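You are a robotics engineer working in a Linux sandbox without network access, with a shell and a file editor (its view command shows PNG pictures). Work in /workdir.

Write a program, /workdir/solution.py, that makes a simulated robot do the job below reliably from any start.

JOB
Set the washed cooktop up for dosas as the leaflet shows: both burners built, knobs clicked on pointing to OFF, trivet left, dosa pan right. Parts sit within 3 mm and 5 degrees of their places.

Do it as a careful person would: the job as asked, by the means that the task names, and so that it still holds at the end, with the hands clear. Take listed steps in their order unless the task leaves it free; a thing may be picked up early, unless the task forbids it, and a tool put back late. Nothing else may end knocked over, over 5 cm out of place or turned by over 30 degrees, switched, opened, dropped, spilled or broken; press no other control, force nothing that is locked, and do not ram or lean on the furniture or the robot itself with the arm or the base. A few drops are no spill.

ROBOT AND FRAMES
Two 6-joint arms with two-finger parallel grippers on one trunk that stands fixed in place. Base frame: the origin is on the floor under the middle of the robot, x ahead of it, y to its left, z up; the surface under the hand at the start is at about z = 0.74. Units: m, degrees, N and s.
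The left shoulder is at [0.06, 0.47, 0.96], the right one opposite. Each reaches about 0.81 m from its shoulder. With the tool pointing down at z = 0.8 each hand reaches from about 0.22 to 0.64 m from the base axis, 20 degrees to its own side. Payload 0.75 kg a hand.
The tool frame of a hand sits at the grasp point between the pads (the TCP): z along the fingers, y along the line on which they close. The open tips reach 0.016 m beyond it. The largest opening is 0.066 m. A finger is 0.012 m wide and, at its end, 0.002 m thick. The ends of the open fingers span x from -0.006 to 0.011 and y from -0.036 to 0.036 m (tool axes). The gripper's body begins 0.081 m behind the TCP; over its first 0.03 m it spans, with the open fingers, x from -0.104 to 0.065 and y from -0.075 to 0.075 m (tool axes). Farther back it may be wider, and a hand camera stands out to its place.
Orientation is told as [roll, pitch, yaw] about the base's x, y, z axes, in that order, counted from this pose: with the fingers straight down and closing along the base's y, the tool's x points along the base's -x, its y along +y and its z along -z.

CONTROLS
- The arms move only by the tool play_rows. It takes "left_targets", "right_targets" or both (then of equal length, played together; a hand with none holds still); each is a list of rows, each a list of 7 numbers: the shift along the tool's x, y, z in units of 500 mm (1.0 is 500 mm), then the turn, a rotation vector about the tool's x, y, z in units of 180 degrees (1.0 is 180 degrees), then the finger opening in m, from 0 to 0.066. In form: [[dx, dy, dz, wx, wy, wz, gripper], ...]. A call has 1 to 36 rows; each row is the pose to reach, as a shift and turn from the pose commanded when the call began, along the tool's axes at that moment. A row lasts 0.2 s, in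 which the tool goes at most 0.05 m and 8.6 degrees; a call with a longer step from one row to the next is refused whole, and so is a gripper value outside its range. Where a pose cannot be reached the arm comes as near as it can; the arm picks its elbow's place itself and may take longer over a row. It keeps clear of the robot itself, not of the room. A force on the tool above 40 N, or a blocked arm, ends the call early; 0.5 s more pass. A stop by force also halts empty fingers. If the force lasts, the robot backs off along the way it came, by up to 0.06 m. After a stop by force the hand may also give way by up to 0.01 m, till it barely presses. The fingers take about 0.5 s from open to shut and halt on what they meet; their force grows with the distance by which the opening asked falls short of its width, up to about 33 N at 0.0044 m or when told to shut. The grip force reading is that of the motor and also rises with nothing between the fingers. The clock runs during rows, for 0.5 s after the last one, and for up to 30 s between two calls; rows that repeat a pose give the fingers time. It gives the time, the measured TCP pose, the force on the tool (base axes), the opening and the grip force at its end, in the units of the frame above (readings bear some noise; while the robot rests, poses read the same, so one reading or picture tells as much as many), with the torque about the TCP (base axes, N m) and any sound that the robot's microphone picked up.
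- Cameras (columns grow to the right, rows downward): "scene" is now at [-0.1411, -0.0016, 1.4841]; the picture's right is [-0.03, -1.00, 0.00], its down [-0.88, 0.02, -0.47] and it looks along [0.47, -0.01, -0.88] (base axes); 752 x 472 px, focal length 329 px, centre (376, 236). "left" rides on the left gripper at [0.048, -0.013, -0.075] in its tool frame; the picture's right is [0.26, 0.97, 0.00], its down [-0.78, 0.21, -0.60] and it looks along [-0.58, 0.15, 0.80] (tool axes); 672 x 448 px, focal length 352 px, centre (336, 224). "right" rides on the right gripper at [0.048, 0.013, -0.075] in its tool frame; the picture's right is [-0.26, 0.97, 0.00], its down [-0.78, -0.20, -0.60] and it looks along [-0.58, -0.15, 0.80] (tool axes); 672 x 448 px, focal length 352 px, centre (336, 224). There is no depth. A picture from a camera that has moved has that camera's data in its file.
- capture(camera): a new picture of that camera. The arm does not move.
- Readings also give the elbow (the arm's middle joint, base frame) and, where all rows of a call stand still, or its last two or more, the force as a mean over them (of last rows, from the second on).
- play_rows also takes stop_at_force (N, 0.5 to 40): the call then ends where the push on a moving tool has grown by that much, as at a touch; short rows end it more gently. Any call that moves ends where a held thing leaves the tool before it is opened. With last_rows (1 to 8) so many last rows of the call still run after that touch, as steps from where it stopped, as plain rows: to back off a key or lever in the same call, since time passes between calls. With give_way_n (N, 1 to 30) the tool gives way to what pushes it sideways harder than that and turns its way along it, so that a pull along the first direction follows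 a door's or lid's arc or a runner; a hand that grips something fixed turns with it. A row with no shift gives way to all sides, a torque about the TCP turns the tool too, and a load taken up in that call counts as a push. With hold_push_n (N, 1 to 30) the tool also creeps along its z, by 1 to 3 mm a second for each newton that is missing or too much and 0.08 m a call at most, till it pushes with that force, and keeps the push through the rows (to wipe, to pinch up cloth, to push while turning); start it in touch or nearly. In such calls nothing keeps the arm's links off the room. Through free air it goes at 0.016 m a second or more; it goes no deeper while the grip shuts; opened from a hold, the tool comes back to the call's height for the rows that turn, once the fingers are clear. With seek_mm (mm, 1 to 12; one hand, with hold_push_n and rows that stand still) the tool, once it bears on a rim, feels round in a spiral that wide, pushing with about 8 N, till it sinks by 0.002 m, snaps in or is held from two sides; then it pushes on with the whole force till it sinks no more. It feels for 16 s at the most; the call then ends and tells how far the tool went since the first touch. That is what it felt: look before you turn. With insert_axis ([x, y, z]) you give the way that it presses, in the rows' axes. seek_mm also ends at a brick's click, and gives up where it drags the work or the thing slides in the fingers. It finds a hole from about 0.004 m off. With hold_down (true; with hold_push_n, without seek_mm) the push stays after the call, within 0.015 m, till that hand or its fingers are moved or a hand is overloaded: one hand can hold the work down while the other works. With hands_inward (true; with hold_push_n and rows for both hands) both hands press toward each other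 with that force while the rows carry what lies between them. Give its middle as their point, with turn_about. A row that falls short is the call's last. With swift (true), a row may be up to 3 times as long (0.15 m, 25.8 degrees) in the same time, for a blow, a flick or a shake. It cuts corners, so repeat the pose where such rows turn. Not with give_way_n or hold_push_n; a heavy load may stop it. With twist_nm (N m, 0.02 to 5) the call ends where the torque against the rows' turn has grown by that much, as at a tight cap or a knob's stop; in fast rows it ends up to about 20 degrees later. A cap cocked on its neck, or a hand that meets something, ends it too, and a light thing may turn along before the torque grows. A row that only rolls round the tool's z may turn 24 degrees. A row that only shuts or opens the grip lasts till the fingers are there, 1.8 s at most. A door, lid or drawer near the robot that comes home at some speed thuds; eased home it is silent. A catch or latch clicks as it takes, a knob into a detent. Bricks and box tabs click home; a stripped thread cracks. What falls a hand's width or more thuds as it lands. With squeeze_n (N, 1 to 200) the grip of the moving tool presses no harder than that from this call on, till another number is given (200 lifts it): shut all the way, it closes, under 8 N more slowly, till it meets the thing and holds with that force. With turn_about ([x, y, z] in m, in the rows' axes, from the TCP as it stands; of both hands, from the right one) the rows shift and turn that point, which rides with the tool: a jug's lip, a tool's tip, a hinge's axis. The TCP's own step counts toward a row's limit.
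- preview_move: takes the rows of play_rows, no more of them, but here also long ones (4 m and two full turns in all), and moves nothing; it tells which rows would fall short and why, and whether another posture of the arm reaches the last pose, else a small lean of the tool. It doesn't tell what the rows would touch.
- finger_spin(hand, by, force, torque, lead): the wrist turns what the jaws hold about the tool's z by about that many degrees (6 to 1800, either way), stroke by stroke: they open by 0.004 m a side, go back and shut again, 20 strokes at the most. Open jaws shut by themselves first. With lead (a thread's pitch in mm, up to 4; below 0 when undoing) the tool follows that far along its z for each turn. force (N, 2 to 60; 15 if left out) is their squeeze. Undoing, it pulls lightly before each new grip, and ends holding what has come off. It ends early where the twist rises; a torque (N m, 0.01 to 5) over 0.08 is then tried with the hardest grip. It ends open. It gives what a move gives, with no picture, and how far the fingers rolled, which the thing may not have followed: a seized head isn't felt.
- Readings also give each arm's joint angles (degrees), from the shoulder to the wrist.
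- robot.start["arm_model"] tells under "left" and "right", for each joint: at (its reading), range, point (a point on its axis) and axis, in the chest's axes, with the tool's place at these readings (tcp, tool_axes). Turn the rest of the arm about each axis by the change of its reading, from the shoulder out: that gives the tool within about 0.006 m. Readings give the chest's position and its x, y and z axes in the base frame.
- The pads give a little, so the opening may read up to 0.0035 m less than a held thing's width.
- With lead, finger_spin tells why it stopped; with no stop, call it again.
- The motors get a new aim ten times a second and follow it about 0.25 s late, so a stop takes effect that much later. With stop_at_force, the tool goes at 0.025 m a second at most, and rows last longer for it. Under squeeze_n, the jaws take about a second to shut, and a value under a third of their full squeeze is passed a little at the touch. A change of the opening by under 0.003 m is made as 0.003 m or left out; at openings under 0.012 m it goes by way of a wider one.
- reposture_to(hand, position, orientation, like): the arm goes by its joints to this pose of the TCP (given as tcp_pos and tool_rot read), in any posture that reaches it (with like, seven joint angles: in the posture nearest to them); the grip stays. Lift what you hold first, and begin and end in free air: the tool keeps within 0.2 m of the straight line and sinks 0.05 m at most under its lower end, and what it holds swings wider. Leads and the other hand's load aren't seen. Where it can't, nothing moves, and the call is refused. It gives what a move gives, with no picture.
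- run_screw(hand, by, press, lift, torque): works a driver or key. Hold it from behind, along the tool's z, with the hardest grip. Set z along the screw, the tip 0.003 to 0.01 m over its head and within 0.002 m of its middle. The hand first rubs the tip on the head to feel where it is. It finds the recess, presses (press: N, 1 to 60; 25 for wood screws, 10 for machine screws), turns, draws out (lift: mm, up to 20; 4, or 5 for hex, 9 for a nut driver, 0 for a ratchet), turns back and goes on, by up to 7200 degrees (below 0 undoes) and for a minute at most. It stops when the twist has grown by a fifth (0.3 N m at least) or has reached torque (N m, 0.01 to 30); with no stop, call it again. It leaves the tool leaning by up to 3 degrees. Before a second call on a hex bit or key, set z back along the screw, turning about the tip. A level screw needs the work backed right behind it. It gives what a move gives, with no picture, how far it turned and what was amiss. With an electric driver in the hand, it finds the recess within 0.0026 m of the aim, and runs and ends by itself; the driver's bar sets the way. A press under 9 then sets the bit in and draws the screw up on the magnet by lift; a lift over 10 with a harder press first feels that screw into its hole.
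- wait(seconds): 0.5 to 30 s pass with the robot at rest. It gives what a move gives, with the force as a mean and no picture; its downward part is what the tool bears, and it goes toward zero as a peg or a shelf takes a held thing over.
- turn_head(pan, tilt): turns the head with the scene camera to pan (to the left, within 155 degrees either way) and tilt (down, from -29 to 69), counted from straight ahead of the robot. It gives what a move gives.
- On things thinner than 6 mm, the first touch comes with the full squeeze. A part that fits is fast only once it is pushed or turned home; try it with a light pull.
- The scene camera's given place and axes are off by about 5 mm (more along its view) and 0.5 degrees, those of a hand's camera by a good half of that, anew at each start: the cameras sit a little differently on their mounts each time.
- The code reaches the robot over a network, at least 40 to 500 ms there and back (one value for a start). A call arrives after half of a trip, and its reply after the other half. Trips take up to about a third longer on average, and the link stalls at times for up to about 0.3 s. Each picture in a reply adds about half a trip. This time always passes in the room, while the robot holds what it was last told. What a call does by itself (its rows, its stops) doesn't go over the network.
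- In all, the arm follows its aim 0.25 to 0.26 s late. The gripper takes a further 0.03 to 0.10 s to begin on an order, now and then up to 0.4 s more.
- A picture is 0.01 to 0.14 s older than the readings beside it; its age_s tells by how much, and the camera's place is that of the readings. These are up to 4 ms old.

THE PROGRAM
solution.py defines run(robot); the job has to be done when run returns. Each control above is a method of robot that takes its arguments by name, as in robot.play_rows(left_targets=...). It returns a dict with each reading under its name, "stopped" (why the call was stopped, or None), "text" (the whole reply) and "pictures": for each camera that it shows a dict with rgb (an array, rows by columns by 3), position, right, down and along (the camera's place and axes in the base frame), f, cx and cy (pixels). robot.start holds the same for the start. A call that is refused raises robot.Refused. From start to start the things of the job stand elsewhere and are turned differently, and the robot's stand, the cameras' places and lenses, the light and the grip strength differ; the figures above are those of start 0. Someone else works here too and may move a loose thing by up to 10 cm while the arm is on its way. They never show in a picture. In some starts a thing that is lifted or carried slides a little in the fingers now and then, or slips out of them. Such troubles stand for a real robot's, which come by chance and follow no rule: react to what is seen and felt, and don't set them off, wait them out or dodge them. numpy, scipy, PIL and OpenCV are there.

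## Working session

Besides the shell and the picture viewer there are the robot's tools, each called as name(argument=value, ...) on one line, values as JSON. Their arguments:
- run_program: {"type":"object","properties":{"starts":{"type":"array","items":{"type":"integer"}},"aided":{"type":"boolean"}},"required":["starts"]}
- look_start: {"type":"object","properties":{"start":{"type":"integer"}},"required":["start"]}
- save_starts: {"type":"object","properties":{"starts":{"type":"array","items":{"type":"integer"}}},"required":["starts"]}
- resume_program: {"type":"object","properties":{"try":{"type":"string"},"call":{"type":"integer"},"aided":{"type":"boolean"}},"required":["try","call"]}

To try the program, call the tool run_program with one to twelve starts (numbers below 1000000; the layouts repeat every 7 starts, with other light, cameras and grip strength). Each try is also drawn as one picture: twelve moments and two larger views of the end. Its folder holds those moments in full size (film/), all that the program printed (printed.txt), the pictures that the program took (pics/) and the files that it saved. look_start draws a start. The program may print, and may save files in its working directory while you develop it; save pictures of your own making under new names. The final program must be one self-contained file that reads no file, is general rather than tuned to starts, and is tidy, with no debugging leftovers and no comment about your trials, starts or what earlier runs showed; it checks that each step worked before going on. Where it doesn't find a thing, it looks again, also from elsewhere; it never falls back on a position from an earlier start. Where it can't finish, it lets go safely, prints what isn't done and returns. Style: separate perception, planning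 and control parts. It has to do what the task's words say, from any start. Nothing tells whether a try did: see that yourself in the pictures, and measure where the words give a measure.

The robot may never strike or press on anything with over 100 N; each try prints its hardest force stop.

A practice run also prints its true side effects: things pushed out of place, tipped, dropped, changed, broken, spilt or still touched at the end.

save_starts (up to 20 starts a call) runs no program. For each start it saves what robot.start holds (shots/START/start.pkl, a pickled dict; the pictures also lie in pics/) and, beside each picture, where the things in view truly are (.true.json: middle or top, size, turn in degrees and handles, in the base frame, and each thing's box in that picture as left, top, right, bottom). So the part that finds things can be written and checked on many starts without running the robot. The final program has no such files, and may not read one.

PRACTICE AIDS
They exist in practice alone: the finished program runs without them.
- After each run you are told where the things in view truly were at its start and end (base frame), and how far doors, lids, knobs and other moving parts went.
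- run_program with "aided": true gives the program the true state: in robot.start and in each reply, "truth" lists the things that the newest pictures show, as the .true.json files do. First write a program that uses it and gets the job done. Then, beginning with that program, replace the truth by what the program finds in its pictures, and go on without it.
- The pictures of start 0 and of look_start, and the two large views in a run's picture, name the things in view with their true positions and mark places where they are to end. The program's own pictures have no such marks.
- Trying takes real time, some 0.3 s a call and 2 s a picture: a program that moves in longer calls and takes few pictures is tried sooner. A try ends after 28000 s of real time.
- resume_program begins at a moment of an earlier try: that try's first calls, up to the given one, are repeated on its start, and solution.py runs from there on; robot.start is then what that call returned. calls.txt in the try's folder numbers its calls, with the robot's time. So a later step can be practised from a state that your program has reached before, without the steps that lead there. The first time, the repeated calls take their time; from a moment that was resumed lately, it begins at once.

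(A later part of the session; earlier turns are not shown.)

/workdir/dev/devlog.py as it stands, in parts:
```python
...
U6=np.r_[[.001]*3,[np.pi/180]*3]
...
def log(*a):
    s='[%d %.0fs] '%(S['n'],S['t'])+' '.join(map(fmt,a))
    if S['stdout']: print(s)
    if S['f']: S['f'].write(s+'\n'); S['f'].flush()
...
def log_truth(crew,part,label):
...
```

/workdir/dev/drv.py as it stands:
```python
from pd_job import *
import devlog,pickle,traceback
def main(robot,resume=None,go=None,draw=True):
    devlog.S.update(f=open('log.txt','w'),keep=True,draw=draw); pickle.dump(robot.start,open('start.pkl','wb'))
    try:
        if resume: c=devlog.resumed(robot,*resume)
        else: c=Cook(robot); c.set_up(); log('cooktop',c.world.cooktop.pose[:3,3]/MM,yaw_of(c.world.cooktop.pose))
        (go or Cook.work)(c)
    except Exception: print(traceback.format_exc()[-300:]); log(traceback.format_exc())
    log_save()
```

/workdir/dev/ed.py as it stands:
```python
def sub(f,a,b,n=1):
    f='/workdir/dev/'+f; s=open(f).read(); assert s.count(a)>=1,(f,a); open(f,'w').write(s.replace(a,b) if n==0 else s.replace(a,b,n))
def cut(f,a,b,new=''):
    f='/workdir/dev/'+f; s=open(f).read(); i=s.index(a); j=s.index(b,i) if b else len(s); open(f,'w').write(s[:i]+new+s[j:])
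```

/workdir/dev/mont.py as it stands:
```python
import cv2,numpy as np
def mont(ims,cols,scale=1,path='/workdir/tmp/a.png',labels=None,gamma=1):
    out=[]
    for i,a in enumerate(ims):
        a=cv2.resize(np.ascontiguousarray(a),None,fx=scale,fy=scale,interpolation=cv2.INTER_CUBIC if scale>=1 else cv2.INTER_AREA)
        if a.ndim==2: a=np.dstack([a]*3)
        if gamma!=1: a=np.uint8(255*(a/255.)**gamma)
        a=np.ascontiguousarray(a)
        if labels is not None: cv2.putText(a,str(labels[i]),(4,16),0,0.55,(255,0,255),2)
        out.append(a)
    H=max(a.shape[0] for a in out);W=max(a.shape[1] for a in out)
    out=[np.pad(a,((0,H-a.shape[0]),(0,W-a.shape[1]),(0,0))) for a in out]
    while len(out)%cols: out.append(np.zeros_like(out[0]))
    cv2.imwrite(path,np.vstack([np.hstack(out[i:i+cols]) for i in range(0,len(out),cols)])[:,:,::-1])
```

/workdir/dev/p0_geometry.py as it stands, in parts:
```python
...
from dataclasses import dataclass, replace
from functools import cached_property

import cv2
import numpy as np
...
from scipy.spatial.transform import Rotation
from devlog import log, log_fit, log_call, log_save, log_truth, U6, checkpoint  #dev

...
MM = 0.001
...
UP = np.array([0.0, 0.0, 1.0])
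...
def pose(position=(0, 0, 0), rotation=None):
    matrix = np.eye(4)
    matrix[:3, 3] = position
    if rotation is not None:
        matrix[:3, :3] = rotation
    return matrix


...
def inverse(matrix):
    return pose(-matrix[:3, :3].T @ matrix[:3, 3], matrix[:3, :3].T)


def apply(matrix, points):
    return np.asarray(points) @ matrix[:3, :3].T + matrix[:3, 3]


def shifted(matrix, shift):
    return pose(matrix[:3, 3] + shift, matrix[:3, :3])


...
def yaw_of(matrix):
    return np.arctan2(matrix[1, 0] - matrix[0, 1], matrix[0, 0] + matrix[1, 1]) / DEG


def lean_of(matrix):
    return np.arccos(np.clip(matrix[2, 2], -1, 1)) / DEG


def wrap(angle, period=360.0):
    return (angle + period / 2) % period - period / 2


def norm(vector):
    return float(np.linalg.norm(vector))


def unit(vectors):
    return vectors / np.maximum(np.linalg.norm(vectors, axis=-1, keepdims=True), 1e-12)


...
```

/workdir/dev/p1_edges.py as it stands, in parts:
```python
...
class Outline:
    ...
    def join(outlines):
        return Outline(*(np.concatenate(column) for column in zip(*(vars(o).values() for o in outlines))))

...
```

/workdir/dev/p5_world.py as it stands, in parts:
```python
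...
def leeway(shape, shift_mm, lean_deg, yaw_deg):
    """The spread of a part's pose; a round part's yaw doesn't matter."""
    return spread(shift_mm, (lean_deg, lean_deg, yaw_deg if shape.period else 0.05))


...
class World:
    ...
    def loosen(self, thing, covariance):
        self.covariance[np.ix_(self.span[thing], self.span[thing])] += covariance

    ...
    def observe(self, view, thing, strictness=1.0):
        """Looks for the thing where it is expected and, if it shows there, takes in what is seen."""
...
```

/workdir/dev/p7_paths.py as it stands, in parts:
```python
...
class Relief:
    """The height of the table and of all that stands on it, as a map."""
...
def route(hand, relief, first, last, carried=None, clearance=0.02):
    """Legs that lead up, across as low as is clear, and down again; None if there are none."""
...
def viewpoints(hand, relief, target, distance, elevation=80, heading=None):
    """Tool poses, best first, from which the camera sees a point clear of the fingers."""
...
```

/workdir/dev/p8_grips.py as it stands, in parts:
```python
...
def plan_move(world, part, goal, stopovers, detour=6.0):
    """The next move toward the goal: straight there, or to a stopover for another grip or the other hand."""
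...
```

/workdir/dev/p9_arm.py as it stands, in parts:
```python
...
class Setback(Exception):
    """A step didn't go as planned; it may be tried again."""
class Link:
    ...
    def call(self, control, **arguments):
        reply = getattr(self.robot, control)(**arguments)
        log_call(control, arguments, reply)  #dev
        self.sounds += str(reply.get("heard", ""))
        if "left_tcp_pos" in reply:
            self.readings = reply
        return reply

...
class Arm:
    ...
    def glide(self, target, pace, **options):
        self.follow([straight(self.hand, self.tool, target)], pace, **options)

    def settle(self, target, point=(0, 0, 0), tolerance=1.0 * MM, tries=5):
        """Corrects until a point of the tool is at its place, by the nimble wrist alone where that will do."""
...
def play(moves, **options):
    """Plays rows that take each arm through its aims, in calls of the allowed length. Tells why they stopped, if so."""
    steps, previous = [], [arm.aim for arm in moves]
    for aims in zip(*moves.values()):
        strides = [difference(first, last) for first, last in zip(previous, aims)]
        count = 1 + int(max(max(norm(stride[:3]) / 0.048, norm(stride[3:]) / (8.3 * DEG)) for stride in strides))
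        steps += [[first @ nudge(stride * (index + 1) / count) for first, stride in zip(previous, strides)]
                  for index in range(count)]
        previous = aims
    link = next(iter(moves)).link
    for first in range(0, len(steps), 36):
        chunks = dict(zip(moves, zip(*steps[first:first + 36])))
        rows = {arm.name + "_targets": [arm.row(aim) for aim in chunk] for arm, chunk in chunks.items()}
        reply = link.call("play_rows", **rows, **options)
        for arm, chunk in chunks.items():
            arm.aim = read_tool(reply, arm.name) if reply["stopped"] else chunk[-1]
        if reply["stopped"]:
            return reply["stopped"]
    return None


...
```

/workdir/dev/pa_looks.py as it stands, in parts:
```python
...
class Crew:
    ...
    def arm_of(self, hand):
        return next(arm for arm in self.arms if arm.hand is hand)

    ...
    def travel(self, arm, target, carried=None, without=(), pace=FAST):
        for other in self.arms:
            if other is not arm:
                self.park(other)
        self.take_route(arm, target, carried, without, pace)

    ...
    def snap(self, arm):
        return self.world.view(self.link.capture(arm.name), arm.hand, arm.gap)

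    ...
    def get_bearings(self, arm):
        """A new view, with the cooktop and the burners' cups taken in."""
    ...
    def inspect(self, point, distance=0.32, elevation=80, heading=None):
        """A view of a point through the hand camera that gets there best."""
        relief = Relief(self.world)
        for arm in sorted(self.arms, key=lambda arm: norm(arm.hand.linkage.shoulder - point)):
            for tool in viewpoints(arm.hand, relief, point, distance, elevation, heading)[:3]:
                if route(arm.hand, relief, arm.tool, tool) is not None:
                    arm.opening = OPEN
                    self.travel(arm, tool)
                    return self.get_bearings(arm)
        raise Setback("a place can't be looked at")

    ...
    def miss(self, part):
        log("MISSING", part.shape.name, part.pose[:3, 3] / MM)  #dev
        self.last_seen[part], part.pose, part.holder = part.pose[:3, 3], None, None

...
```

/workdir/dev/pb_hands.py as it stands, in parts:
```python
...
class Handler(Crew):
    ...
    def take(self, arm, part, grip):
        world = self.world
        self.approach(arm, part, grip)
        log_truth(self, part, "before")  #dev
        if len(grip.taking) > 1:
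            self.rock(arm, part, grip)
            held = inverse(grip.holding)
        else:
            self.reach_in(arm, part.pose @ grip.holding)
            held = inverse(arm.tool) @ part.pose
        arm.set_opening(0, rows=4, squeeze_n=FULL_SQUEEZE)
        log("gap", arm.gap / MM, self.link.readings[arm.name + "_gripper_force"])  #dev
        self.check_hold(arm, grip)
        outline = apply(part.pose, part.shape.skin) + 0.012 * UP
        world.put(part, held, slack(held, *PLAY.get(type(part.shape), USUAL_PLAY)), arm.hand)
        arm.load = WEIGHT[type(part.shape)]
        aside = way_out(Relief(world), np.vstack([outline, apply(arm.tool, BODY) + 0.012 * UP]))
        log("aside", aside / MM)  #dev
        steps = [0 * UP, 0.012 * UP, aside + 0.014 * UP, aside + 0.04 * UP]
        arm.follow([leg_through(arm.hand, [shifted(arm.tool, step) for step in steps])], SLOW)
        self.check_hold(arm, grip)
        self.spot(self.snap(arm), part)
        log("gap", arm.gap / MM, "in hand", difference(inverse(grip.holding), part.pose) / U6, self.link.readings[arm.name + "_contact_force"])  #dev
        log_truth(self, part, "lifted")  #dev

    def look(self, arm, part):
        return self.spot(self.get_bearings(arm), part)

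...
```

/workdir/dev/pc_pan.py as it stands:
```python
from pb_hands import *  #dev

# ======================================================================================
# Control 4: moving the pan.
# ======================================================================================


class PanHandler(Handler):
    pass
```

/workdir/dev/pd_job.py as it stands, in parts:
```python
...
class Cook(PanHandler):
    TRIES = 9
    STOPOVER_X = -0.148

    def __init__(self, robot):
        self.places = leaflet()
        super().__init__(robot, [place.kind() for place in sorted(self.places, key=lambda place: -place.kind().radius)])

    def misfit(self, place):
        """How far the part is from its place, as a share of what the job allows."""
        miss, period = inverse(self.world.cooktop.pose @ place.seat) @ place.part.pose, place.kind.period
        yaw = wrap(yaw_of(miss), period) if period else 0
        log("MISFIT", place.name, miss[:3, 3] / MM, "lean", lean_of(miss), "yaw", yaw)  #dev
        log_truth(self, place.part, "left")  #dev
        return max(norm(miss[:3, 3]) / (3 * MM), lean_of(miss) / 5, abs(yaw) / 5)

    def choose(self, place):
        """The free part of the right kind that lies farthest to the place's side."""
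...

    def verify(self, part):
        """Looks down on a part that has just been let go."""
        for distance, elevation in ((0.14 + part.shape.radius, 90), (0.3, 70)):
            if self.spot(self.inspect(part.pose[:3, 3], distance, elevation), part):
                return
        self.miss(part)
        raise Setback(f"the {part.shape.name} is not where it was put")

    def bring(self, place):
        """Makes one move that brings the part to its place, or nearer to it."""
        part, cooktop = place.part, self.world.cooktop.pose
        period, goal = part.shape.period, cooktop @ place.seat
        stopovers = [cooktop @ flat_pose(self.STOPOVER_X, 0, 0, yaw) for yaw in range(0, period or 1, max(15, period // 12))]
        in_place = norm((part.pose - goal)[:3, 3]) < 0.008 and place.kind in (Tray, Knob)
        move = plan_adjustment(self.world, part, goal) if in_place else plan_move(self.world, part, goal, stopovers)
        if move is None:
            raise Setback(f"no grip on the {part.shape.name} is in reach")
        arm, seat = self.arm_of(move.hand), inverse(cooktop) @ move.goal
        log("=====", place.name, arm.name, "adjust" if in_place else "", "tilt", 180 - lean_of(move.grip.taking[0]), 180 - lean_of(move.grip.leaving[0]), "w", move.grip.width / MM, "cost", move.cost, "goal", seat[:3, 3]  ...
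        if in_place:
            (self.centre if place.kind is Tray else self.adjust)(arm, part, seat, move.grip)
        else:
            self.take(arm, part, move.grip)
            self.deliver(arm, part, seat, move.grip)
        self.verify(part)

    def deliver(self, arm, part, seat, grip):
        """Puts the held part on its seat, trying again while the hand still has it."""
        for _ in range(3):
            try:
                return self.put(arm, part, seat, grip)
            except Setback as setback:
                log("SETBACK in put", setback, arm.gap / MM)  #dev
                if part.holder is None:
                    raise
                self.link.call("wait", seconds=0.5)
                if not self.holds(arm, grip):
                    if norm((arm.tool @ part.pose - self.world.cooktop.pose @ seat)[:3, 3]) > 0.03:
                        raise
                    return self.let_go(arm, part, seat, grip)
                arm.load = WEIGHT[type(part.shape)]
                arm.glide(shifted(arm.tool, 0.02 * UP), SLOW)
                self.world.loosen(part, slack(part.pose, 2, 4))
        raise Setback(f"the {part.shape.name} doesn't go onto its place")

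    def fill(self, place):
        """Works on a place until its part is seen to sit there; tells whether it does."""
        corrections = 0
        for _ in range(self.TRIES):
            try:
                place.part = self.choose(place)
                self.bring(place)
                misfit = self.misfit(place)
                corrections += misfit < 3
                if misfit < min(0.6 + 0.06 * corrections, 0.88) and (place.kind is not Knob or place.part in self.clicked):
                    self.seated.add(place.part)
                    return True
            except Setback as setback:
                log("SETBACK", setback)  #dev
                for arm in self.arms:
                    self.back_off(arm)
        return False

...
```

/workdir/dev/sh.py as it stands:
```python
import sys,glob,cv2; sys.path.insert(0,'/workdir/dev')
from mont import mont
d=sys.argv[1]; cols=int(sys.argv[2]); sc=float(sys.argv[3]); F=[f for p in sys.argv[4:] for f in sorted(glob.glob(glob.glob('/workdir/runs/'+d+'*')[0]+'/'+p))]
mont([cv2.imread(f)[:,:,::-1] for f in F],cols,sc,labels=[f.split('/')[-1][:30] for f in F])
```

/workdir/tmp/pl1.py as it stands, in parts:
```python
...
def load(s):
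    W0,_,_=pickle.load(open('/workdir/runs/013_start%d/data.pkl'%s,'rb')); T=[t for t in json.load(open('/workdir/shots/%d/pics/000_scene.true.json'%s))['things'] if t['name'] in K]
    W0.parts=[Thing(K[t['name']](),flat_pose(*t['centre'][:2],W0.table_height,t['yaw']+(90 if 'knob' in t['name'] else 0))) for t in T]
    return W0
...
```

```bash
cd /workdir; ls runs | tail -3; dev/lq 041_start1; dev/lq 04[12]_start2
```

```text
040_start1
041_start1
041_start2
 #33
[33 102s] ===== left cup left  tilt 25 25 w 57.4 cost 2.09
[55 154s] SETBACK a place can't be looked at
[56 157s] ===== left cup left  tilt 25 25 w 57.4 cost 2.59
[75 189s] SETBACK a place can't be looked at
[76 191s] ===== left cup left  tilt 25 25 w 57.4 cost 2.61
[96 225s] SETBACK a place can't be looked at
[97 228s] ===== left cup left  tilt 25 25 w 57.4 cost 2.62
[116 260s] SETBACK a place can't be looked at
[117 262s] ===== left cup left  tilt 25 25 w 57.4 cost 2.6
[133 290s] SETBACK in put the hand is blocked 56.4
[147 313s] SETBACK a place can't be looked at
[148 316s] ===== left cup left  tilt 25 25 w 57.4 cost 2.63
[168 350s] SETBACK a place can't be looked at
[169 353s] ===== left cup left  tilt 25 25 w 57.4 cost 2.62
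[187 383s] SETBACK a place can't be looked at
[188 386s] ===== left cup left  tilt 25 25 w 57.4 cost 2.63
[207 419s] SETBACK a place can't be looked at
[208 422s] ===== left cup left  tilt 25 25 w 57.4 cost 2.62
[225 450s] SETBACK a place can't be looked at
 #31
[31 77s] ===== left cup left  tilt 30 30 w 57.4 cost 3.15
[49 129s] SETBACK a place can't be looked at
[50 131s] ===== left cup left  tilt 30 30 w 57.4 cost 3.59
[68 160s] SETBACK a place can't be looked at
[69 163s] ===== left cup left  tilt 30 30 w 57.4 cost 3.6
[88 194s] SETBACK a place can't be looked at
[89 197s] ===== left cup left  tilt 30 30 w 57.4 cost 3.6
[111 234s] SETBACK a place can't be looked at
[112 237s] ===== left cup left  tilt 30 30 w 57.4 cost 3.61
[129 263s] SETBACK a place can't be looked at
[130 266s] ===== left cup left  tilt 30 30 w 57.4 cost 3.61
[148 295s] SETBACK a place can't be looked at
[149 298s] ===== left cup left  tilt 30 30 w 57.4 cost 3.6
[169 331s] SETBACK a place can't be looked at
[170 334s] ===== left cup left  tilt 30 30 w 57.4 cost 3.61
[191 369s] SETBACK a place can't be looked at
[192 372s] ===== left cup left  tilt 30 30 w 57.4 cost 3.61
[211 402s] SETBACK a place can't be looked at
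```

```bash
cd /workdir/dev; cat > ../tmp/vp.py <<'E'
import sys; sys.path.insert(0,'/workdir/dev')
from drv import *
import glob
for run in ('041_start1','041_start2'):
    n,c=pickle.load(open(sorted(glob.glob('/workdir/runs/%s/state*'%run))[0],'rb')); W=c.world; R=Relief(W)
    for side,h in ((1,'left'),(-1,'right')):
        hand=W.hands[h]
        for x,z in ((0,0),(0,.03),(-.166,.03)):
            p=apply(W.cooktop.pose,(x,side*.135,z)); out=[]
            for d in (.14,.16,.18,.2,.22,.25,.28,.32):
                v=viewpoints(hand,R,p,d,90)
                if v: w=unit(p-(v[0]@hand.mount)[:3,3]); out.append('%3.0f'%(np.arcsin(-w[2])/DEG))
                else: out.append('  -')
            print(run,h,x,z,' '.join(out))
E
python3 ../tmp/vp.py
```

```text
041_start1 left 0 0  83  83  83  83  83  83  83  77
041_start1 left 0 0.03  83  83  83  83  83  83  77  77
041_start1 left -0.166 0.03  83  83  83  83  83  83  83  83
041_start1 right 0 0  83  83  83  83  83  83  83  83
041_start1 right 0 0.03  83  83  83  83  83  83  83  83
041_start1 right -0.166 0.03  90  90  80  80  80  80  83  83
041_start2 left 0 0  83  83  83  83  83  89  77  77
041_start2 left 0 0.03  83  83  83  83  89  77  77  77
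041_start2 left -0.166 0.03  83  83  83  83  83  83  83  83
041_start2 right 0 0  82  82  82  82  82  82  77  77
041_start2 right 0 0.03  82  82  82  82  82  77  77  77
041_start2 right -0.166 0.03  82  82  82  82  82  82  82  82
```

```bash
cd /workdir/dev; python3 - <<'E'
from ed import *
cut('pd_job.py','    def verify(','    def bring(','''    def verify(self, part):
        """Looks down on a part that has been let go. If it isn't there, it may have come to rest askew."""
        top = apply(part.pose, part.shape.height * UP)
        views = []
        for distance, elevation in ((0.14 + part.shape.radius, 90), (0.3, 70)):
            views.append(self.inspect(top, distance, elevation))
            if self.world.observe(views[-1], part):
                return
        self.world.loosen(part, leeway(part.shape, (10, 10, 5), 6, 10))
        if not all([self.world.observe(view, part) for view in views]):
            self.miss(part)
            raise Setback(f"the {part.shape.name} is not where it was put")

''')
sub('pd_job.py','''        self.verify(part)

    def deliver''','''
    def deliver''')
cut('pd_job.py','        corrections = 0\n','            except Setback as setback:\n                log("SETBACK", setback)','''        corrections = 0
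        for _ in range(self.TRIES):
            try:
                place.part = self.choose(place)
                if self.misfit(place) < 4:
                    self.verify(place.part)
                    log_misfit(self, place)  #dev
                    if self.misfit(place) < min(0.65 + 0.06 * corrections, 0.88) and (
                            place.kind is not Knob or place.part in self.clicked):
                        self.seated.add(place.part)
                        return True
                    corrections += 1
                self.bring(place)
''')
sub('pd_job.py','''        log("MISFIT", place.name, miss[:3, 3] / MM, "lean", lean_of(miss), "yaw", yaw)  #dev
        log_truth(self, place.part, "left")  #dev
''','')
sub('pd_job.py','TRIES = 9','TRIES = 10')
sub('p0_geometry.py','log_truth, U6','log_truth, log_misfit, U6')
open('devlog.py','a').write('''
def log_misfit(c,place):
    from p0_geometry import inverse,yaw_of,lean_of,wrap
    m=inverse(c.world.cooktop.pose@place.seat)@place.part.pose; p=place.kind.period
    log('MISFIT',place.name,m[:3,3]*1000,'lean',lean_of(m),'yaw',wrap(yaw_of(m),p) if p else 0); log_truth(c,place.part,'left')
''')
sub('pa_looks.py','''        for arm in sorted(self.arms, key=lambda arm: norm(arm.hand.linkage.shoulder - point)):
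            for tool in viewpoints(arm.hand, relief, point, distance, elevation, heading)[:3]:
                if route(arm.hand, relief, arm.tool, tool) is not None:
                    arm.opening = OPEN
                    self.travel(arm, tool)
                    return self.get_bearings(arm)
''','''        arms = sorted(self.arms, key=lambda arm: norm(arm.hand.linkage.shoulder - point))
        for arm, farther in product(arms, (0, 0.05, 0.1)):
            for tool in viewpoints(arm.hand, relief, point, distance + farther, elevation, heading)[:3]:
                if route(arm.hand, relief, arm.tool, tool) is not None:
                    arm.opening = OPEN
                    self.travel(arm, tool)
                    return self.get_bearings(arm)
''')
sub('p0_geometry.py','from functools import cached_property\n','from functools import cached_property\nfrom itertools import product\n')
E
```

```text
(no output)
```

run_program(starts=[1,2], aided=true)

```text
start 1: the program ran to its end; ended at 960 s after 369 calls; force stops 0; side effects: none; picture: runs/042_start1/film.png
truly, at the start (base frame, m): burner cup middle [0.344, 0.085, 0.776], turned -83.0 degrees; washed drip tray middle [0.289, 0.223, 0.747], turned -90.0 degrees; brass burner crown middle [0.353, -0.101, 0.748], turned -107.0 degrees; washed pan support middle [0.608, 0.325, 0.755], turned -50.0 degrees; burner cup middle [0.347, -0.003, 0.776], turned -85.0 degrees; washed drip tray middle [0.308, -0.495, 0.747], turned -98.0 degrees; brass burner crown middle [0.241, -0.068, 0.748], turned -107.0 degrees; washed pan support middle [0.329, 0.466, 0.755], turned -42.0 degrees; washed trivet middle [0.339, -0.311, 0.745], turned -91.0 degrees; washed dosa pan middle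 [0.62, -0.458, 0.753], turned -3.0 degrees; cooktop knob middle [0.235, 0.076, 0.756], turned -50.0 degrees; cooktop knob middle [0.351, -0.191, 0.756], turned -138.0 degrees
truly, at the end (base frame, m): burner cup middle [0.585, 0.085, 0.8], turned -114.0 degrees; washed drip tray middle [0.586, 0.082, 0.83], turned -67.0 degrees; brass burner crown middle [0.584, -0.185, 0.838], turned -106.0 degrees; washed pan support middle [0.608, 0.325, 0.755], turned -50.0 degrees; burner cup middle [0.585, -0.185, 0.8], turned -75.0 degrees; washed drip tray middle [0.583, -0.184, 0.83], turned 60.0 degrees; brass burner crown middle [0.584, 0.085, 0.838], turned 11.0 degrees; washed pan support middle [0.329, 0.466, 0.755], turned -42.0 degrees; washed trivet middle [0.339, -0.311, 0.745], turned -91.0 degrees; washed dosa pan middle [0.62, -0.458, 0.753], turned -3.0 degrees; cooktop knob middle [0.419, 0.085, 0.853], turned -91.0 degrees; cooktop knob middle [0.429, -0.167, 0.859], turned -88.0 degrees

start 2: the program ran to its end; ended at 583 s after 232 calls; force stops 0; side effects: none; picture: runs/042_start2/film.png
truly, at the start (base frame, m): burner cup middle [0.385, 0.119, 0.776], turned -100.0 degrees; washed drip tray middle [0.328, 0.26, 0.747], turned -88.0 degrees; brass burner crown middle [0.384, -0.092, 0.748], turned -91.0 degrees; washed pan support middle [0.646, 0.378, 0.755], turned -80.0 degrees; burner cup middle [0.39, 0.034, 0.776], turned -87.0 degrees; washed drip tray middle [0.327, -0.429, 0.747], turned -85.0 degrees; brass burner crown middle [0.261, -0.017, 0.748], turned -84.0 degrees; washed pan support middle [0.396, 0.511, 0.755], turned -36.0 degrees; washed trivet middle [0.314, -0.242, 0.745], turned -110.0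 degrees; washed dosa pan middle [0.645, -0.43, 0.753], turned -12.0 degrees; cooktop knob middle [0.3, 0.107, 0.756], turned -21.0 degrees; cooktop knob middle [0.289, -0.121, 0.756], turned -160.0 degrees
truly, at the end (base frame, m): burner cup middle [0.635, 0.135, 0.8], turned -130.0 degrees; washed drip tray middle [0.637, 0.133, 0.83], turned 61.0 degrees; brass burner crown middle [0.384, -0.092, 0.748], turned -91.0 degrees; washed pan support middle [0.646, 0.378, 0.755], turned -80.0 degrees; burner cup middle [0.635, -0.136, 0.8], turned -67.0 degrees; washed drip tray middle [0.327, -0.429, 0.747], turned -85.0 degrees; brass burner crown middle [0.261, -0.017, 0.748], turned -84.0 degrees; washed pan support middle [0.396, 0.511, 0.755], turned -36.0 degrees; washed trivet middle [0.314, -0.242, 0.745], turned -110.0 degrees; washed dosa pan middle [0.645, -0.43, 0.753], turned -12.0 degrees; cooktop knob middle [0.3, 0.107, 0.756], turned -21.0 degrees; cooktop knob middle [0.289, -0.121, 0.756], turned -160.0 degrees
```

```bash
cd /workdir; dev/lq 042_start1; dev/lq 042_start2
```

```text
 #33
[33 102s] ===== left cup left  tilt 25 25 w 57.4 cost 2.11
[53 153s] MISFIT left cup [ 0.12 -0.66  0.14] lean 0.105 yaw 0 T [585.  84. 800.] yaw -114 tilt 0  #53
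[53 153s] ===== right cup right  tilt 10 10 w 57.4 cost 0.883
[74 208s] MISFIT right cup [-0.56 -0.54  0.08] lean 0.134 yaw 0 T [ 585. -185.  800.] yaw -75 tilt 0  #74
[74 208s] ===== left tray left  tilt 5 32.2 w 43 cost 6.36
[98 268s] MISFIT left tray [ 2.93 -3.    0.19] lean 0.156 yaw 0 T [588.  82. 830.] yaw -67 tilt 0 
[98 268s] ===== left tray left adjust tilt 30 30 w 66 cost 2.07
[112 304s] MISFIT left tray [ 1.71 -2.33  0.2 ] lean 0.261 yaw 0 T [587.  82. 830.] yaw -67 tilt 0 
[112 304s] ===== left tray left adjust tilt 30 30 w 66 cost 2.08
[127 342s] MISFIT left tray [ 1.68 -2.31  0.21] lean 0.154 yaw 0 T [587.  82. 830.] yaw -67 tilt 0 
[127 342s] ===== left tray left adjust tilt 30 30 w 66 cost 2.08
[144 385s] MISFIT left tray [ 1.44 -2.11  0.27] lean 0.303 yaw 0 T [586.  82. 830.] yaw -67 tilt 0 
[144 385s] ===== left tray left adjust tilt 30 30 w 66 cost 2.08
[162 429s] MISFIT left tray [ 1.41 -2.13  0.23] lean 0.316 yaw 0 T [586.  82. 830.] yaw -67 tilt 0  #162
[162 429s] ===== right tray right  tilt 0 22.8 w 43 cost 1.43
[188 496s] MISFIT right tray [0.3  2.46 0.21] lean 0.144 yaw 0 T [ 585. -183.  830.] yaw 61 tilt 0 
[188 496s] ===== right tray right adjust tilt 15 15 w 66 cost 0.784
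[206 546s] MISFIT right tray [-1.38  0.77  0.14] lean 0.135 yaw 0 T [ 583. -184.  830.] yaw 60 tilt 0  #206
[206 546s] ===== left crown left  tilt 20 20 w 56.8 cost 4.49
[230 606s] MISFIT left crown [-0.24 -0.12 -0.53] lean 0.28 yaw 0 T [584.  85. 838.] yaw 11 tilt 0  #230
[230 606s] ===== right crown right  tilt 20 20 w 56.8 cost 1.61
[250 652s] MISFIT right crown [ 2.12 -0.42  0.65] lean 0.249 yaw 0 T [ 585. -186.  838.] yaw -106 tilt 0 
[250 652s] ===== right crown right  tilt 15 15 w 56.8 cost 1.01
[272 703s] MISFIT right crown [-0.19  0.26 -0.21] lean 0.575 yaw 0 T [ 584. -185.  838.] yaw -106 tilt 0  #272
[272 703s] ===== left knob left  tilt 0 0 w 12 cost 2.1
[290 742s] press 16 [-0.19  0.19 -0.27] [1.5, -3.7, 16.5] 
[291 744s]   > heard: snap
[292 745s] press 23 [-0.28  0.48 -1.15] [2.4, -3.1, 21.8] snap
[297 756s] MISFIT left knob [-0.51 -0.34  0.89] lean 0.613 yaw -0.439 T [419.  85. 853.] yaw -1 tilt 0  #297
[297 756s] ===== right knob right  tilt 20 20 w 42 cost 7.62
[312 792s] SETBACK in put the knob doesn't go down 40.8
[319 806s] SETBACK in put the knob doesn't go down 40.8
[327 820s] SETBACK in put the knob doesn't go down 40.8
[329 824s] SETBACK the knob doesn't go onto its place
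[330 827s] MISSING knob [ 421.01 -176.21  846.5 ]
[334 838s] ===== right knob right  tilt 0 0 w 12 cost 0.653
[336 846s] MISSING knob [ 424.55 -171.48  835.66]
[336 846s] SETBACK the knob is not where it was
[338 851s] ===== right knob right  tilt 0 0 w 12 cost 0.653
[340 859s] MISSING knob [ 424.67 -171.52  836.04]
[340 859s] SETBACK the knob is not where it was
[342 865s] ===== right knob right  tilt 0 0 w 12 cost 0.653
[344 873s] MISSING knob [ 424.59 -171.77  835.84]
[344 873s] SETBACK the knob is not where it was
[346 879s] ===== right knob right  tilt 0 0 w 12 cost 0.653
[348 886s] MISSING knob [ 424.5  -171.57  836.17]
[348 886s] SETBACK the knob is not where it was
[350 892s] ===== right knob right  tilt 0 0 w 12 cost 0.653
[352 900s] MISSING knob [ 424.49 -171.81  835.76]
[352 900s] SETBACK the knob is not where it was
[354 906s] ===== right knob right  tilt 0 0 w 12 cost 0.653
[356 914s] MISSING knob [ 424.48 -171.74  835.92]
[356 914s] SETBACK the knob is not where it was
[358 920s] ===== right knob right  tilt 0 0 w 12 cost 0.653
[360 928s] MISSING knob [ 424.58 -171.77  835.98]
[360 928s] SETBACK the knob is not where it was
[362 934s] ===== right knob right  tilt 0 0 w 12 cost 0.653
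[364 942s] MISSING knob [ 424.57 -171.76  835.97]
[364 942s] SETBACK the knob is not where it was
[366 947s] ===== right knob right  tilt 0 0 w 12 cost 0.653
[368 955s] MISSING knob [ 420.88 -174.76  834.66]
[368 955s] SETBACK the knob is not where it was
 #31
[31 78s] ===== left cup left  tilt 30 30 w 57.4 cost 3.15
[54 142s] MISFIT left cup [-0.25  0.31  0.12] lean 0.121 yaw 0 T [635. 135. 800.] yaw -130 tilt 0  #54
[54 142s] ===== right cup right  tilt 30 30 w 57.4 cost 2.5
[74 189s] MISFIT right cup [-0.03 -0.78  0.23] lean 0.051 yaw 0 T [ 635. -136.  800.] yaw -67 tilt 0  #74
[74 189s] ===== left tray left  tilt 0 36.1 w 43 cost 5.04
[100 257s] MISFIT left tray [ 1.87 -3.38  0.37] lean 0.157 yaw 0 T [637. 132. 830.] yaw 61 tilt 0 
[100 257s] ===== left tray left adjust tilt 35 35 w 66 cost 2.87
[116 295s] MISFIT left tray [ 2.26 -2.99  0.39] lean 0.16 yaw 0 T [637. 132. 830.] yaw 61 tilt 0 
[116 295s] ===== left tray left adjust tilt 35 35 w 66 cost 2.87
[131 332s] MISFIT left tray [ 1.98 -2.01  0.24] lean 0.0805 yaw 0 T [637. 133. 830.] yaw 61 tilt 0 
[131 332s] ===== left tray left adjust tilt 35 35 w 66 cost 2.87
[146 370s] MISFIT left tray [ 2.04 -1.92  0.25] lean 0.102 yaw 0 T [637. 133. 830.] yaw 61 tilt 0 
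[146 370s] ===== left tray left adjust tilt 35 35 w 66 cost 2.87
[160 404s] MISFIT left tray [ 1.99 -1.92  0.3 ] lean 0.00491 yaw 0 T [637. 133. 830.] yaw 61 tilt 0 
[160 404s] ===== left tray left adjust tilt 35 35 w 66 cost 2.87
[173 437s] MISFIT left tray [ 2.02 -1.95  0.24] lean 0.0915 yaw 0 T [637. 133. 830.] yaw 61 tilt 0 
[173 437s] ===== left tray left adjust tilt 35 35 w 66 cost 2.87
[187 472s] MISFIT left tray [ 2.27 -1.83  0.22] lean 0.183 yaw 0 T [637. 133. 830.] yaw 61 tilt 0 
[187 472s] ===== left tray left adjust tilt 35 35 w 66 cost 2.87
[204 513s] MISFIT left tray [ 2.42 -1.86  0.17] lean 0.0647 yaw 0 T [637. 133. 830.] yaw 61 tilt 0 
[204 513s] ===== left tray left adjust tilt 35 35 w 66 cost 2.87
[219 550s] MISFIT left tray [ 2.45 -1.89  0.29] lean 0.125 yaw 0 T [637. 133. 830.] yaw 61 tilt 0 
[219 550s] ===== left tray left adjust tilt 35 35 w 66 cost 2.87
```

```bash
cd /workdir; for r in 042_start1 042_start2; do grep "stroke .* spare\|TRUTH stroke\|adjust" runs/$r/log.txt | sed 's/ z \[.*//; s/^\[[0-9]* [0-9]*s\] //' | awk '/^stroke/{s=$0; z=z" "$4; next} /TRUTH stroke/{print s, " T", $4,$5, " spares",z; z=""; next}' | grep "stroke -1"; done; grep -h "INHAND\|TRUTH \(hover\|down\|left\) Tray\|===== .*tray [a-z]*  tilt\|^\[[0-9 s]*\] down" runs/042_start[12]/log.txt | grep -A7 "=====" | sed 's/^\[[0-9]* [0-9]*s\] //; s/dyaw 0//' | cut -c1-150
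```

```text
stroke -1 spare -0.376 along -12.3 aside -0.422 z -0.707  T [587. 82.  spares  1.46 -0.376 -0.376 -0.376
stroke -1 spare 0.499 along -13.7 aside -0.359 z 0.492  T [587. 82.  spares  5 0.499 0.499 0.499
stroke -1 spare -2.06 along -17.2 aside 0.59 z 1.34  T [586. 82.  spares  8.82 5.98 -2.06 -2.06
stroke -1 spare 0.388 along -14.4 aside -0.806 z 1.33  T [586. 82.  spares  7.21 3.97 0.388 0.388
stroke -1 spare 1.2 along -17.2 aside 0.139 z 1.18  T [ 583.  spares  3.89 5.28 2.57 1.2
stroke -1 spare 2.84 along -12.8 aside -0.0256 z 2.24  T [637. 132.  spares  1.34 1.95 3.86 2.84
stroke -1 spare -2.08 along -11.3 aside 0.235 z -0.668  T [637. 133.  spares  2.23 2.62 3.48 -2.08
stroke -1 spare -1.02 along -13 aside -0.431 z 0.758  T [637. 133.  spares  5.96 -1.02 -1.02 -1.02
stroke -1 spare 0.721 along -6.65 aside -0.389 z -2.5  T [637. 133.  spares  1.77 0.721 0.721 0.721
stroke -1 spare 0.211 along -9.74 aside -0.288 z -0.275  T [637. 133.  spares  6.44 0.211 0.211 0.211
stroke -1 spare -0.863 along -8.11 aside 0.42 z -1.65  T [637. 133.  spares  2.1 -0.863 -0.863 -0.863
stroke -1 spare 2.11 along -10.7 aside 0.13 z 0.899  T [637. 133.  spares  6.42 3.89 1.87 2.11
stroke -1 spare -0.933 along -11.2 aside 0.109 z -0.253  T [637. 133.  spares  3.25 1.25 -0.933 -0.933
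stroke -1 spare -1.28 along -8.26 aside -0.54 z -1.79  T [637. 133.  spares  2.28 -1.28 -1.28 -1.28
===== left drip tray left  tilt 5 32.2 w 43 cost 6.36 goal [  0.  135.  -10.9] 20
INHAND lifted true [  3.16 -65.3  -14.97] est [  1.83 -63.62 -14.76]
INHAND hover true [  1.75 -62.56 -15.07] est [  1.63 -63.68 -14.84]
TRUTH hover Tray [573.  82. 885.] z [826. 944.] yaw -76 tilt 25 | est-true [-2.63 -1.77  0.86]  lean 24.7
down [ 0.19 -0.35  1.76] [-0.05 -0.21 -0.03] [-4.6, 3.0, -0.4]
INHAND down true [ -4.89 -63.48 -14.95] est [  1.63 -63.68 -14.84]
TRUTH down Tray [587.  79. 839.] z [821. 858.] yaw -67 tilt 6 | est-true [-5.96  3.2  -2.19]  lean 24.8
TRUTH left Tray [588.  82. 830.] z [823. 837.] yaw -67 tilt 0 | est-true [-2.95 -3.1   0.87]  lean 0.21
--
===== right drip tray right  tilt 0 22.8 w 43 cost 1.43 goal [   0.  -135.   -10.9] 160
INHAND lifted true [  1.21  63.66 -15.67] est [  1.26  63.   -17.16]
INHAND hover true [ -1.36  62.43 -17.38] est [  0.92  62.98 -17.18]
TRUTH hover Tray [ 582. -189.  864.] z [834. 894.] yaw 59 tilt 11 | est-true [-3.53 -1.77  0.55]  lean 10.4
down [-0.75  0.7   0.91] [-0.01  0.03 -0.16] [-12.4, -7.4, -1.1]
INHAND down true [  1.98  62.81 -18.53] est [  0.92  62.98 -17.18]
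TRUTH down Tray [ 583. -186.  838.] z [823. 853.] yaw 61 tilt 4 | est-true [-6.68 -0.91 -0.83]  lean 10.4
TRUTH left Tray [ 585. -183.  830.] z [823. 837.] yaw 61 tilt 0 | est-true [-4.6  -2.39  1.19]  lean 0.199
--
===== left drip tray left  tilt 0 36.1 w 43 cost 5.04 goal [  0.  135.  -10.9] 150
INHAND lifted true [  2.52  66.74 -17.55] est [  2.35  64.08 -15.8 ]
INHAND hover true [  1.27  65.79 -15.86] est [  2.67  64.36 -16.15]
TRUTH hover Tray [632. 150. 888.] z [830. 946.] yaw 65 tilt 29 | est-true [-0.94 -3.27  1.19]  lean 29.5
down [ 0.83 -1.73  2.84] [ 0.17 -0.41  0.14] [4.0, -4.3, -0.3]
INHAND down true [ -7.68  64.43 -19.46] est [  2.67  64.36 -16.15]
TRUTH down Tray [637. 134. 844.] z [823. 865.] yaw 59 tilt 9 | est-true [-6.34 -1.2  -6.68]  lean 29.9
TRUTH left Tray [637. 132. 830.] z [823. 837.] yaw 61 tilt 0 | est-true [ 0.07 -4.11  1.35]  lean 0.137
```

```bash
cd /workdir; grep "^\[\(25[0]\|30[0-9]\|31[0-2]\|33[0-6]\) " runs/042_start1/log.txt | grep -v "short\|sighting" | cut -c1-175; python3 dev/sh.py 042_start1 3 0.62 'fits/250_burner_cr*' 'fits/272_burner_cr*' 'fits/30[0-9]_knob*' 'fits/31[01]_knob*' 'fits/33[46]_knob*'
```

```text
[250 652s]   fit right cooktop  OK sup 0.748 len 16 sur 1.45 [-0.5   0.04 -0.29  0.04  0.13 -0.08] sd [0.5  0.35 0.58 0.13 0.13 0.14]
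[250 652s]   fit right burner crown  OK sup 0.476 len 290 sur 1.55 [ 2.04 -0.3   0.96 -0.02  0.28 -0.01] sd [0.11 0.09 0.36 0.45 0.42 0.15]
[250 652s] MISFIT right burner crown [ 2.12 -0.42  0.65] lean 0.249 yaw 0
[250 652s] TRUTH left Crown [ 585. -186.  838.] z [830. 846.] yaw -106 tilt 0 | est-true [-3.18 -2.81  1.6 ] dyaw 0 lean 0.3
[250 652s] ===== right burner crown right  tilt 15 15 w 56.8 cost 1.01 goal [   0. -135.   -4.] 0
[300 766s]   fit right knob  OK sup 0.893 len 131 sur 2.32 [-0.75 -0.48  0.65  0.06 -0.03  7.37] sd [0.17 0.16 0.37 0.29 0.34 0.65]
[302 770s]   fit right knob  OK sup 0.638 len 177 sur 1.32 [-0.   -0.28 -0.37  0.12  0.2   0.72] sd [0.12 0.09 0.19 0.26 0.26 0.39]
[302 770s]   settle [-1.5  -0.55 -1.14 -0.42  0.17 -1.02]
[303 772s]   settle [ 0.31  0.33 -0.44 -0.44 -0.34 -0.06]
[303 772s] TRUTH before Knob [ 351. -191.  756.] z [740. 772.] yaw -48 tilt 0 | est-true [-7.03 -0.27  2.27] dyaw -0.291 lean 0.187
[304 775s] at grip [ 1.96 -0.71  1.36  0.12  0.27  0.21] dz -1.95
[305 777s] gap 40.9 27.3
[305 777s] aside [-5.  0.  0.]
[307 780s]   fit right knob held OK sup 0.646 len 139 sur 0.392 [ 0.43  0.21 -0.28 -0.49  0.24 -0.43] sd [0.12 0.09 0.11 0.44 0.35 0.51]
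[307 780s] gap 40.9 in hand [ 0.52  1.85  1.69 -0.24  0.14 -0.19] [2.2, 2.9, -0.7]
[307 780s] INHAND lifted true [-1.72  1.18  2.  ] est [-2.48  0.47  3.33]
[307 780s] TRUTH lifted Knob [ 346. -187.  797.] z [781. 813.] yaw -48 tilt 0 | est-true [-5.75 -0.72  1.29] dyaw -0.239 lean 0.243
[309 785s]   fit right cooktop  OK sup 0.68 len 111 sur 0.444 [-0.01 -0.02  0.28  0.04 -0.06  0.02] sd [0.24 0.29 0.17 0.07 0.1  0.1 ]
[309 785s]   fit right burner crown  OK sup 0.765 len 86 sur 0.293 [-0.04 -0.03 -0.12  0.03  0.01 -0.01] sd [0.3  0.35 0.16 0.23 0.29 0.1 ]
[309 785s]   fit right knob held OK sup 0.642 len 140 sur 0.264 [-0.06 -0.12 -0.08  0.02  0.18 -0.05] sd [0.11 0.09 0.11 0.46 0.34 0.44]
[309 785s] gap 40.9 in hand [ 0.46  1.73  1.61 -0.22  0.32 -0.23] [-2.0, -2.5, -1.4]
[311 788s]   fit right cooktop  OK sup 0.639 len 97 sur 0.89 [0.04 0.28 0.16 0.02 0.   0.02] sd [0.19 0.24 0.15 0.07 0.09 0.08]
[311 788s]   fit right burner crown  OK sup 0.734 len 87 sur 0.343 [0.03 0.01 0.01 0.07 0.02 0.  ] sd [0.28 0.33 0.15 0.21 0.25 0.09]
[311 788s]   fit right knob held OK sup 0.638 len 140 sur 0.237 [-0.04 -0.01  0.03  0.05  0.05 -0.03] sd [0.1  0.08 0.1  0.36 0.28 0.37]
[311 788s]   settle [ 0.35  0.73  0.78  0.14 -0.05 -0.07]
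[311 788s] INHAND hover true [-3.92  3.2   1.96] est [-2.33  0.44  3.32]
[311 788s] TRUTH hover Knob [ 419. -183.  877.] z [860. 893.] yaw 0 tilt 1 | est-true [-5.15 -2.55  0.45] dyaw -0.443 lean 0.163
[312 792s] down [ 5.49  4.63 10.64] [ 0.66 -1.91 -0.1 ] [-0.2, 0.1, 9.3]
[312 792s] SETBACK in put the knob doesn't go down 40.8
[330 827s] MISSING knob [ 421.01 -176.21  846.5 ]
[334 838s]   fit right cooktop  OK sup 0.73 len 199 sur 1.05 [ 0.34  0.46 -0.08  0.11  0.02  0.  ] sd [0.15 0.21 0.43 0.11 0.08 0.06]
[334 838s]   fit right burner crown  OK sup 0.552 len 171 sur 0.307 [-0.06  0.02 -0.09  0.02  0.02  0.  ] sd [0.21 0.15 0.37 0.27 0.21 0.1 ]
[334 838s]   fit right knob  OK sup 0.664 len 75 sur 0.184 [ 0.03 -0.05  0.1   0.06  0.03  0.16] sd [0.26 0.33 1.31 0.38 0.38 1.2 ]
[334 838s] found knob [ 424.55 -171.48  835.66] 5.83 1.48
[334 838s] ===== right knob right  tilt 0 0 w 12 cost 0.653 goal [-165.7 -135.     3. ] 0
[336 846s]   fit right knob  BAD sup 0.365 len 117 sur 1.2 [-0.42 -0.75 -0.76 -0.03 -0.01  0.68] sd [0.26 0.11 0.92 0.37 0.37 0.88]
[336 846s]   fit right knob  BAD sup 0.44 len 119 sur 2.12 [ -1.64  -4.23  -0.84   0.4   -0.08 -13.9 ] sd [0.3  0.19 1.21 0.65 0.74 1.26]
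[336 846s] MISSING knob [ 424.55 -171.48  835.66]
[336 846s] SETBACK the knob is not where it was
```

View /workdir/tmp/a.png

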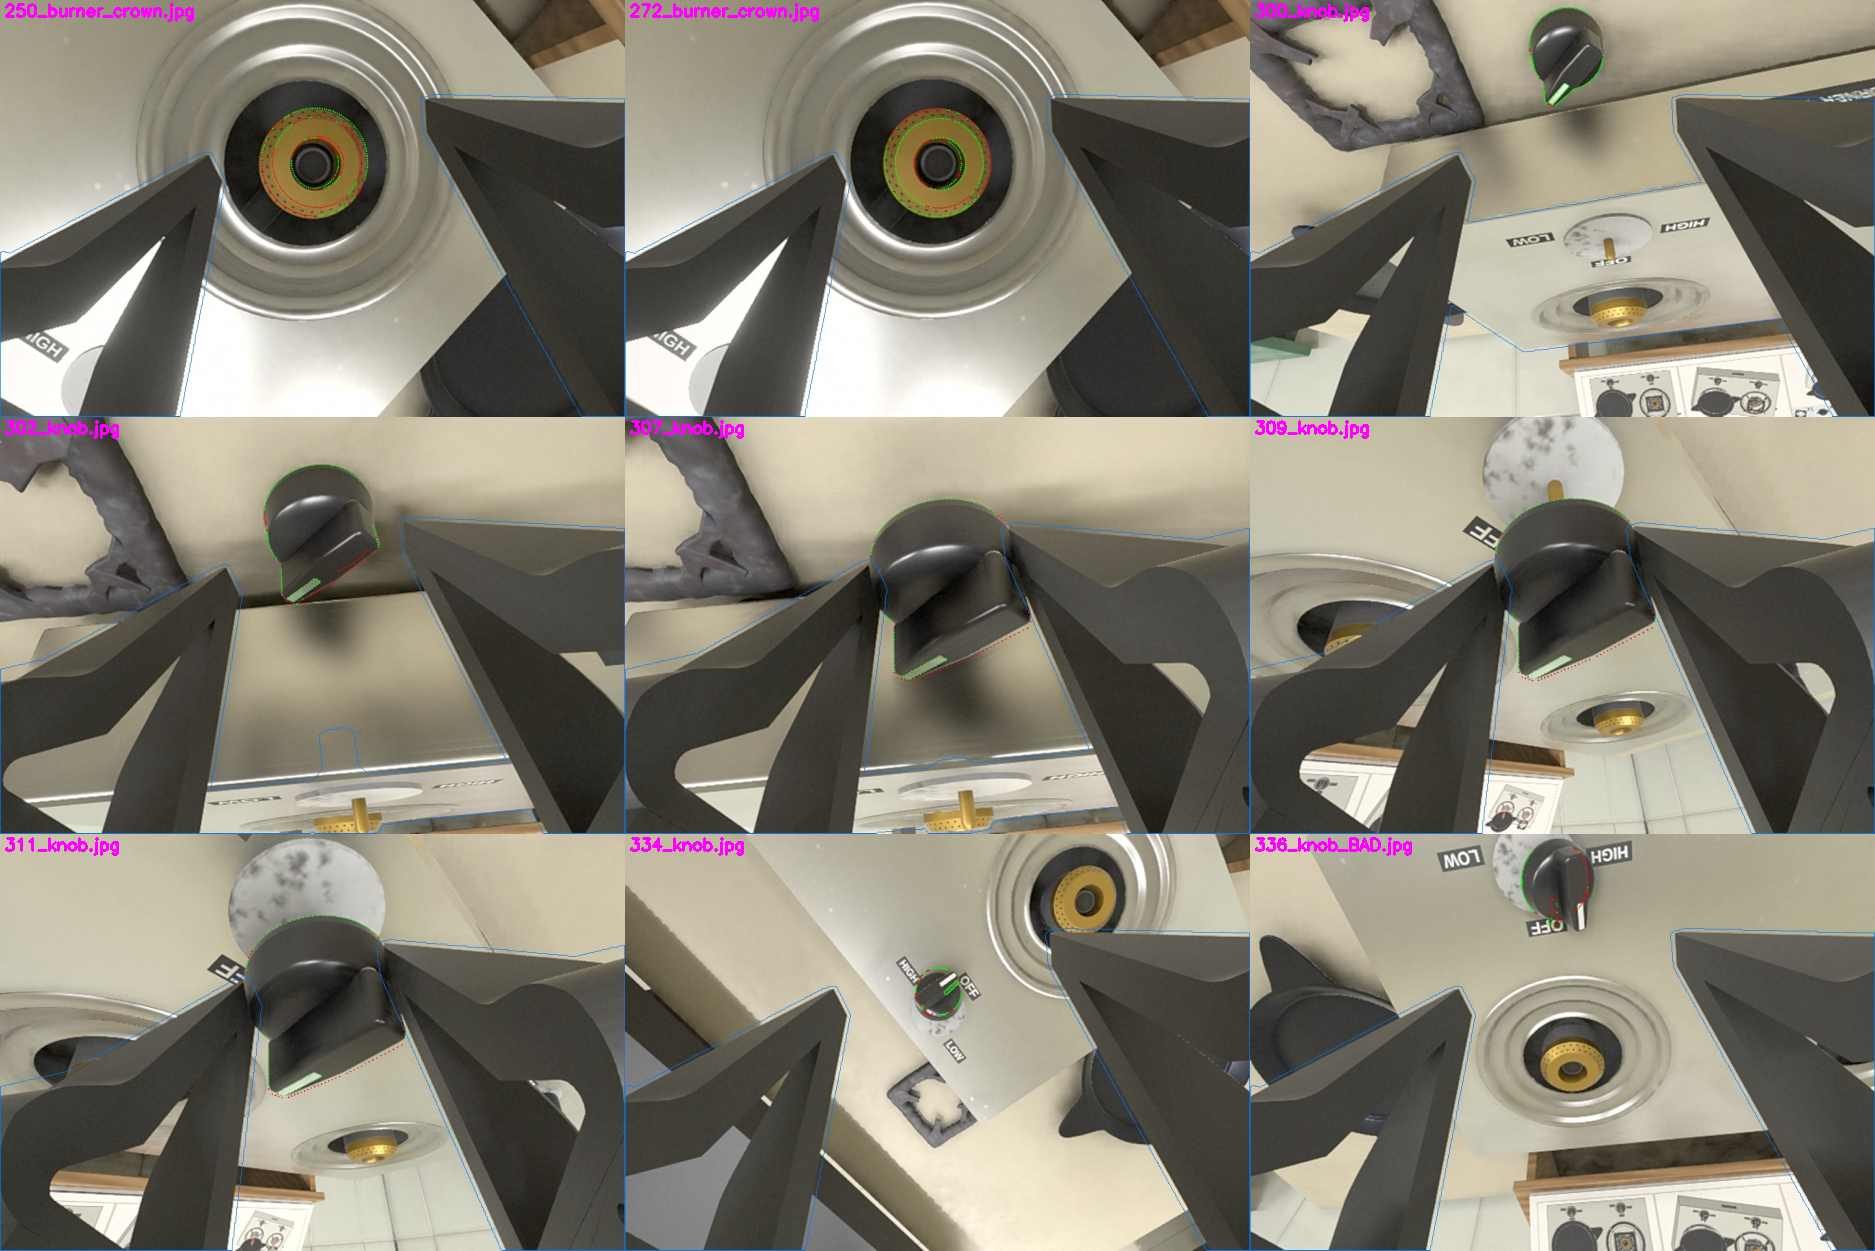

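```bash
cd /workdir/dev; cat > e6.py <<'E'
from drv import *
def go(c):
    W=c.world; place=c.places[7]; part=c.choose(place); seat=place.seat
    m=plan_move(W,part,W.cooktop.pose@seat,[]); arm=c.arm_of(m.hand); c.take(arm,part,m.grip)
    def stance(h,off=(0,0)): return shifted(W.cooktop.pose@seat,np.r_[off,h]*MM)@inverse(part.pose)
    def at(): return (inverse(W.cooktop.pose@seat)@arm.tool@part.pose)[:3,3]/MM
    c.travel(arm,stance(42),carried=part,pace=CARRY); c.look(arm,part); arm.glide(stance(15),SLOW); c.look(arm,part)
    for off in [(0,0),(1.5,0),(-1.5,0),(0,1.5),(0,-1.5),(2.5,0),(-2.5,0),(0,2.5),(0,-2.5),(0,0)]:
        arm.load=0; arm.glide(stance(15,off),CREEP); arm.settle(stance(15,off),part.pose[:3,3],0.5*MM); a=at()
        arm.glide(stance(8,off),CREEP,free=False); b=at(); arm.load=-5; arm.glide(stance(7,off),CREEP,free=False)
        c.snap(arm); log('PECK',off,a,b,at(),c.link.readings[arm.name+'_contact_force']); log_truth(c,part,'peck')
        arm.load=0; arm.glide(shifted(arm.tool,(15-at()[2])*MM*UP),CREEP,free=False)
    off=(-2,2.5)
    arm.glide(stance(15,off),CREEP); arm.settle(stance(15,off),part.pose[:3,3],0.5*MM); arm.glide(stance(8,off),CREEP,free=False); b=at()
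    r=c.link.call('play_rows',**{arm.name+'_targets':[arm.row(arm.aim)]*2},hold_push_n=25,seek_mm=5,insert_axis=(-arm.aim[2,:3]).tolist())
    log('SEEK',b,at(),r['text'].replace('\n',' | ')[:900]); c.snap(arm); log_truth(c,part,'seek')
E
cat > ../solution.py <<'E'
import sys; sys.path.insert(0,'/workdir/dev')
from e6 import *
def run(robot): main(robot,('042_start1',297),go)
E
```

```text
(no output)
```

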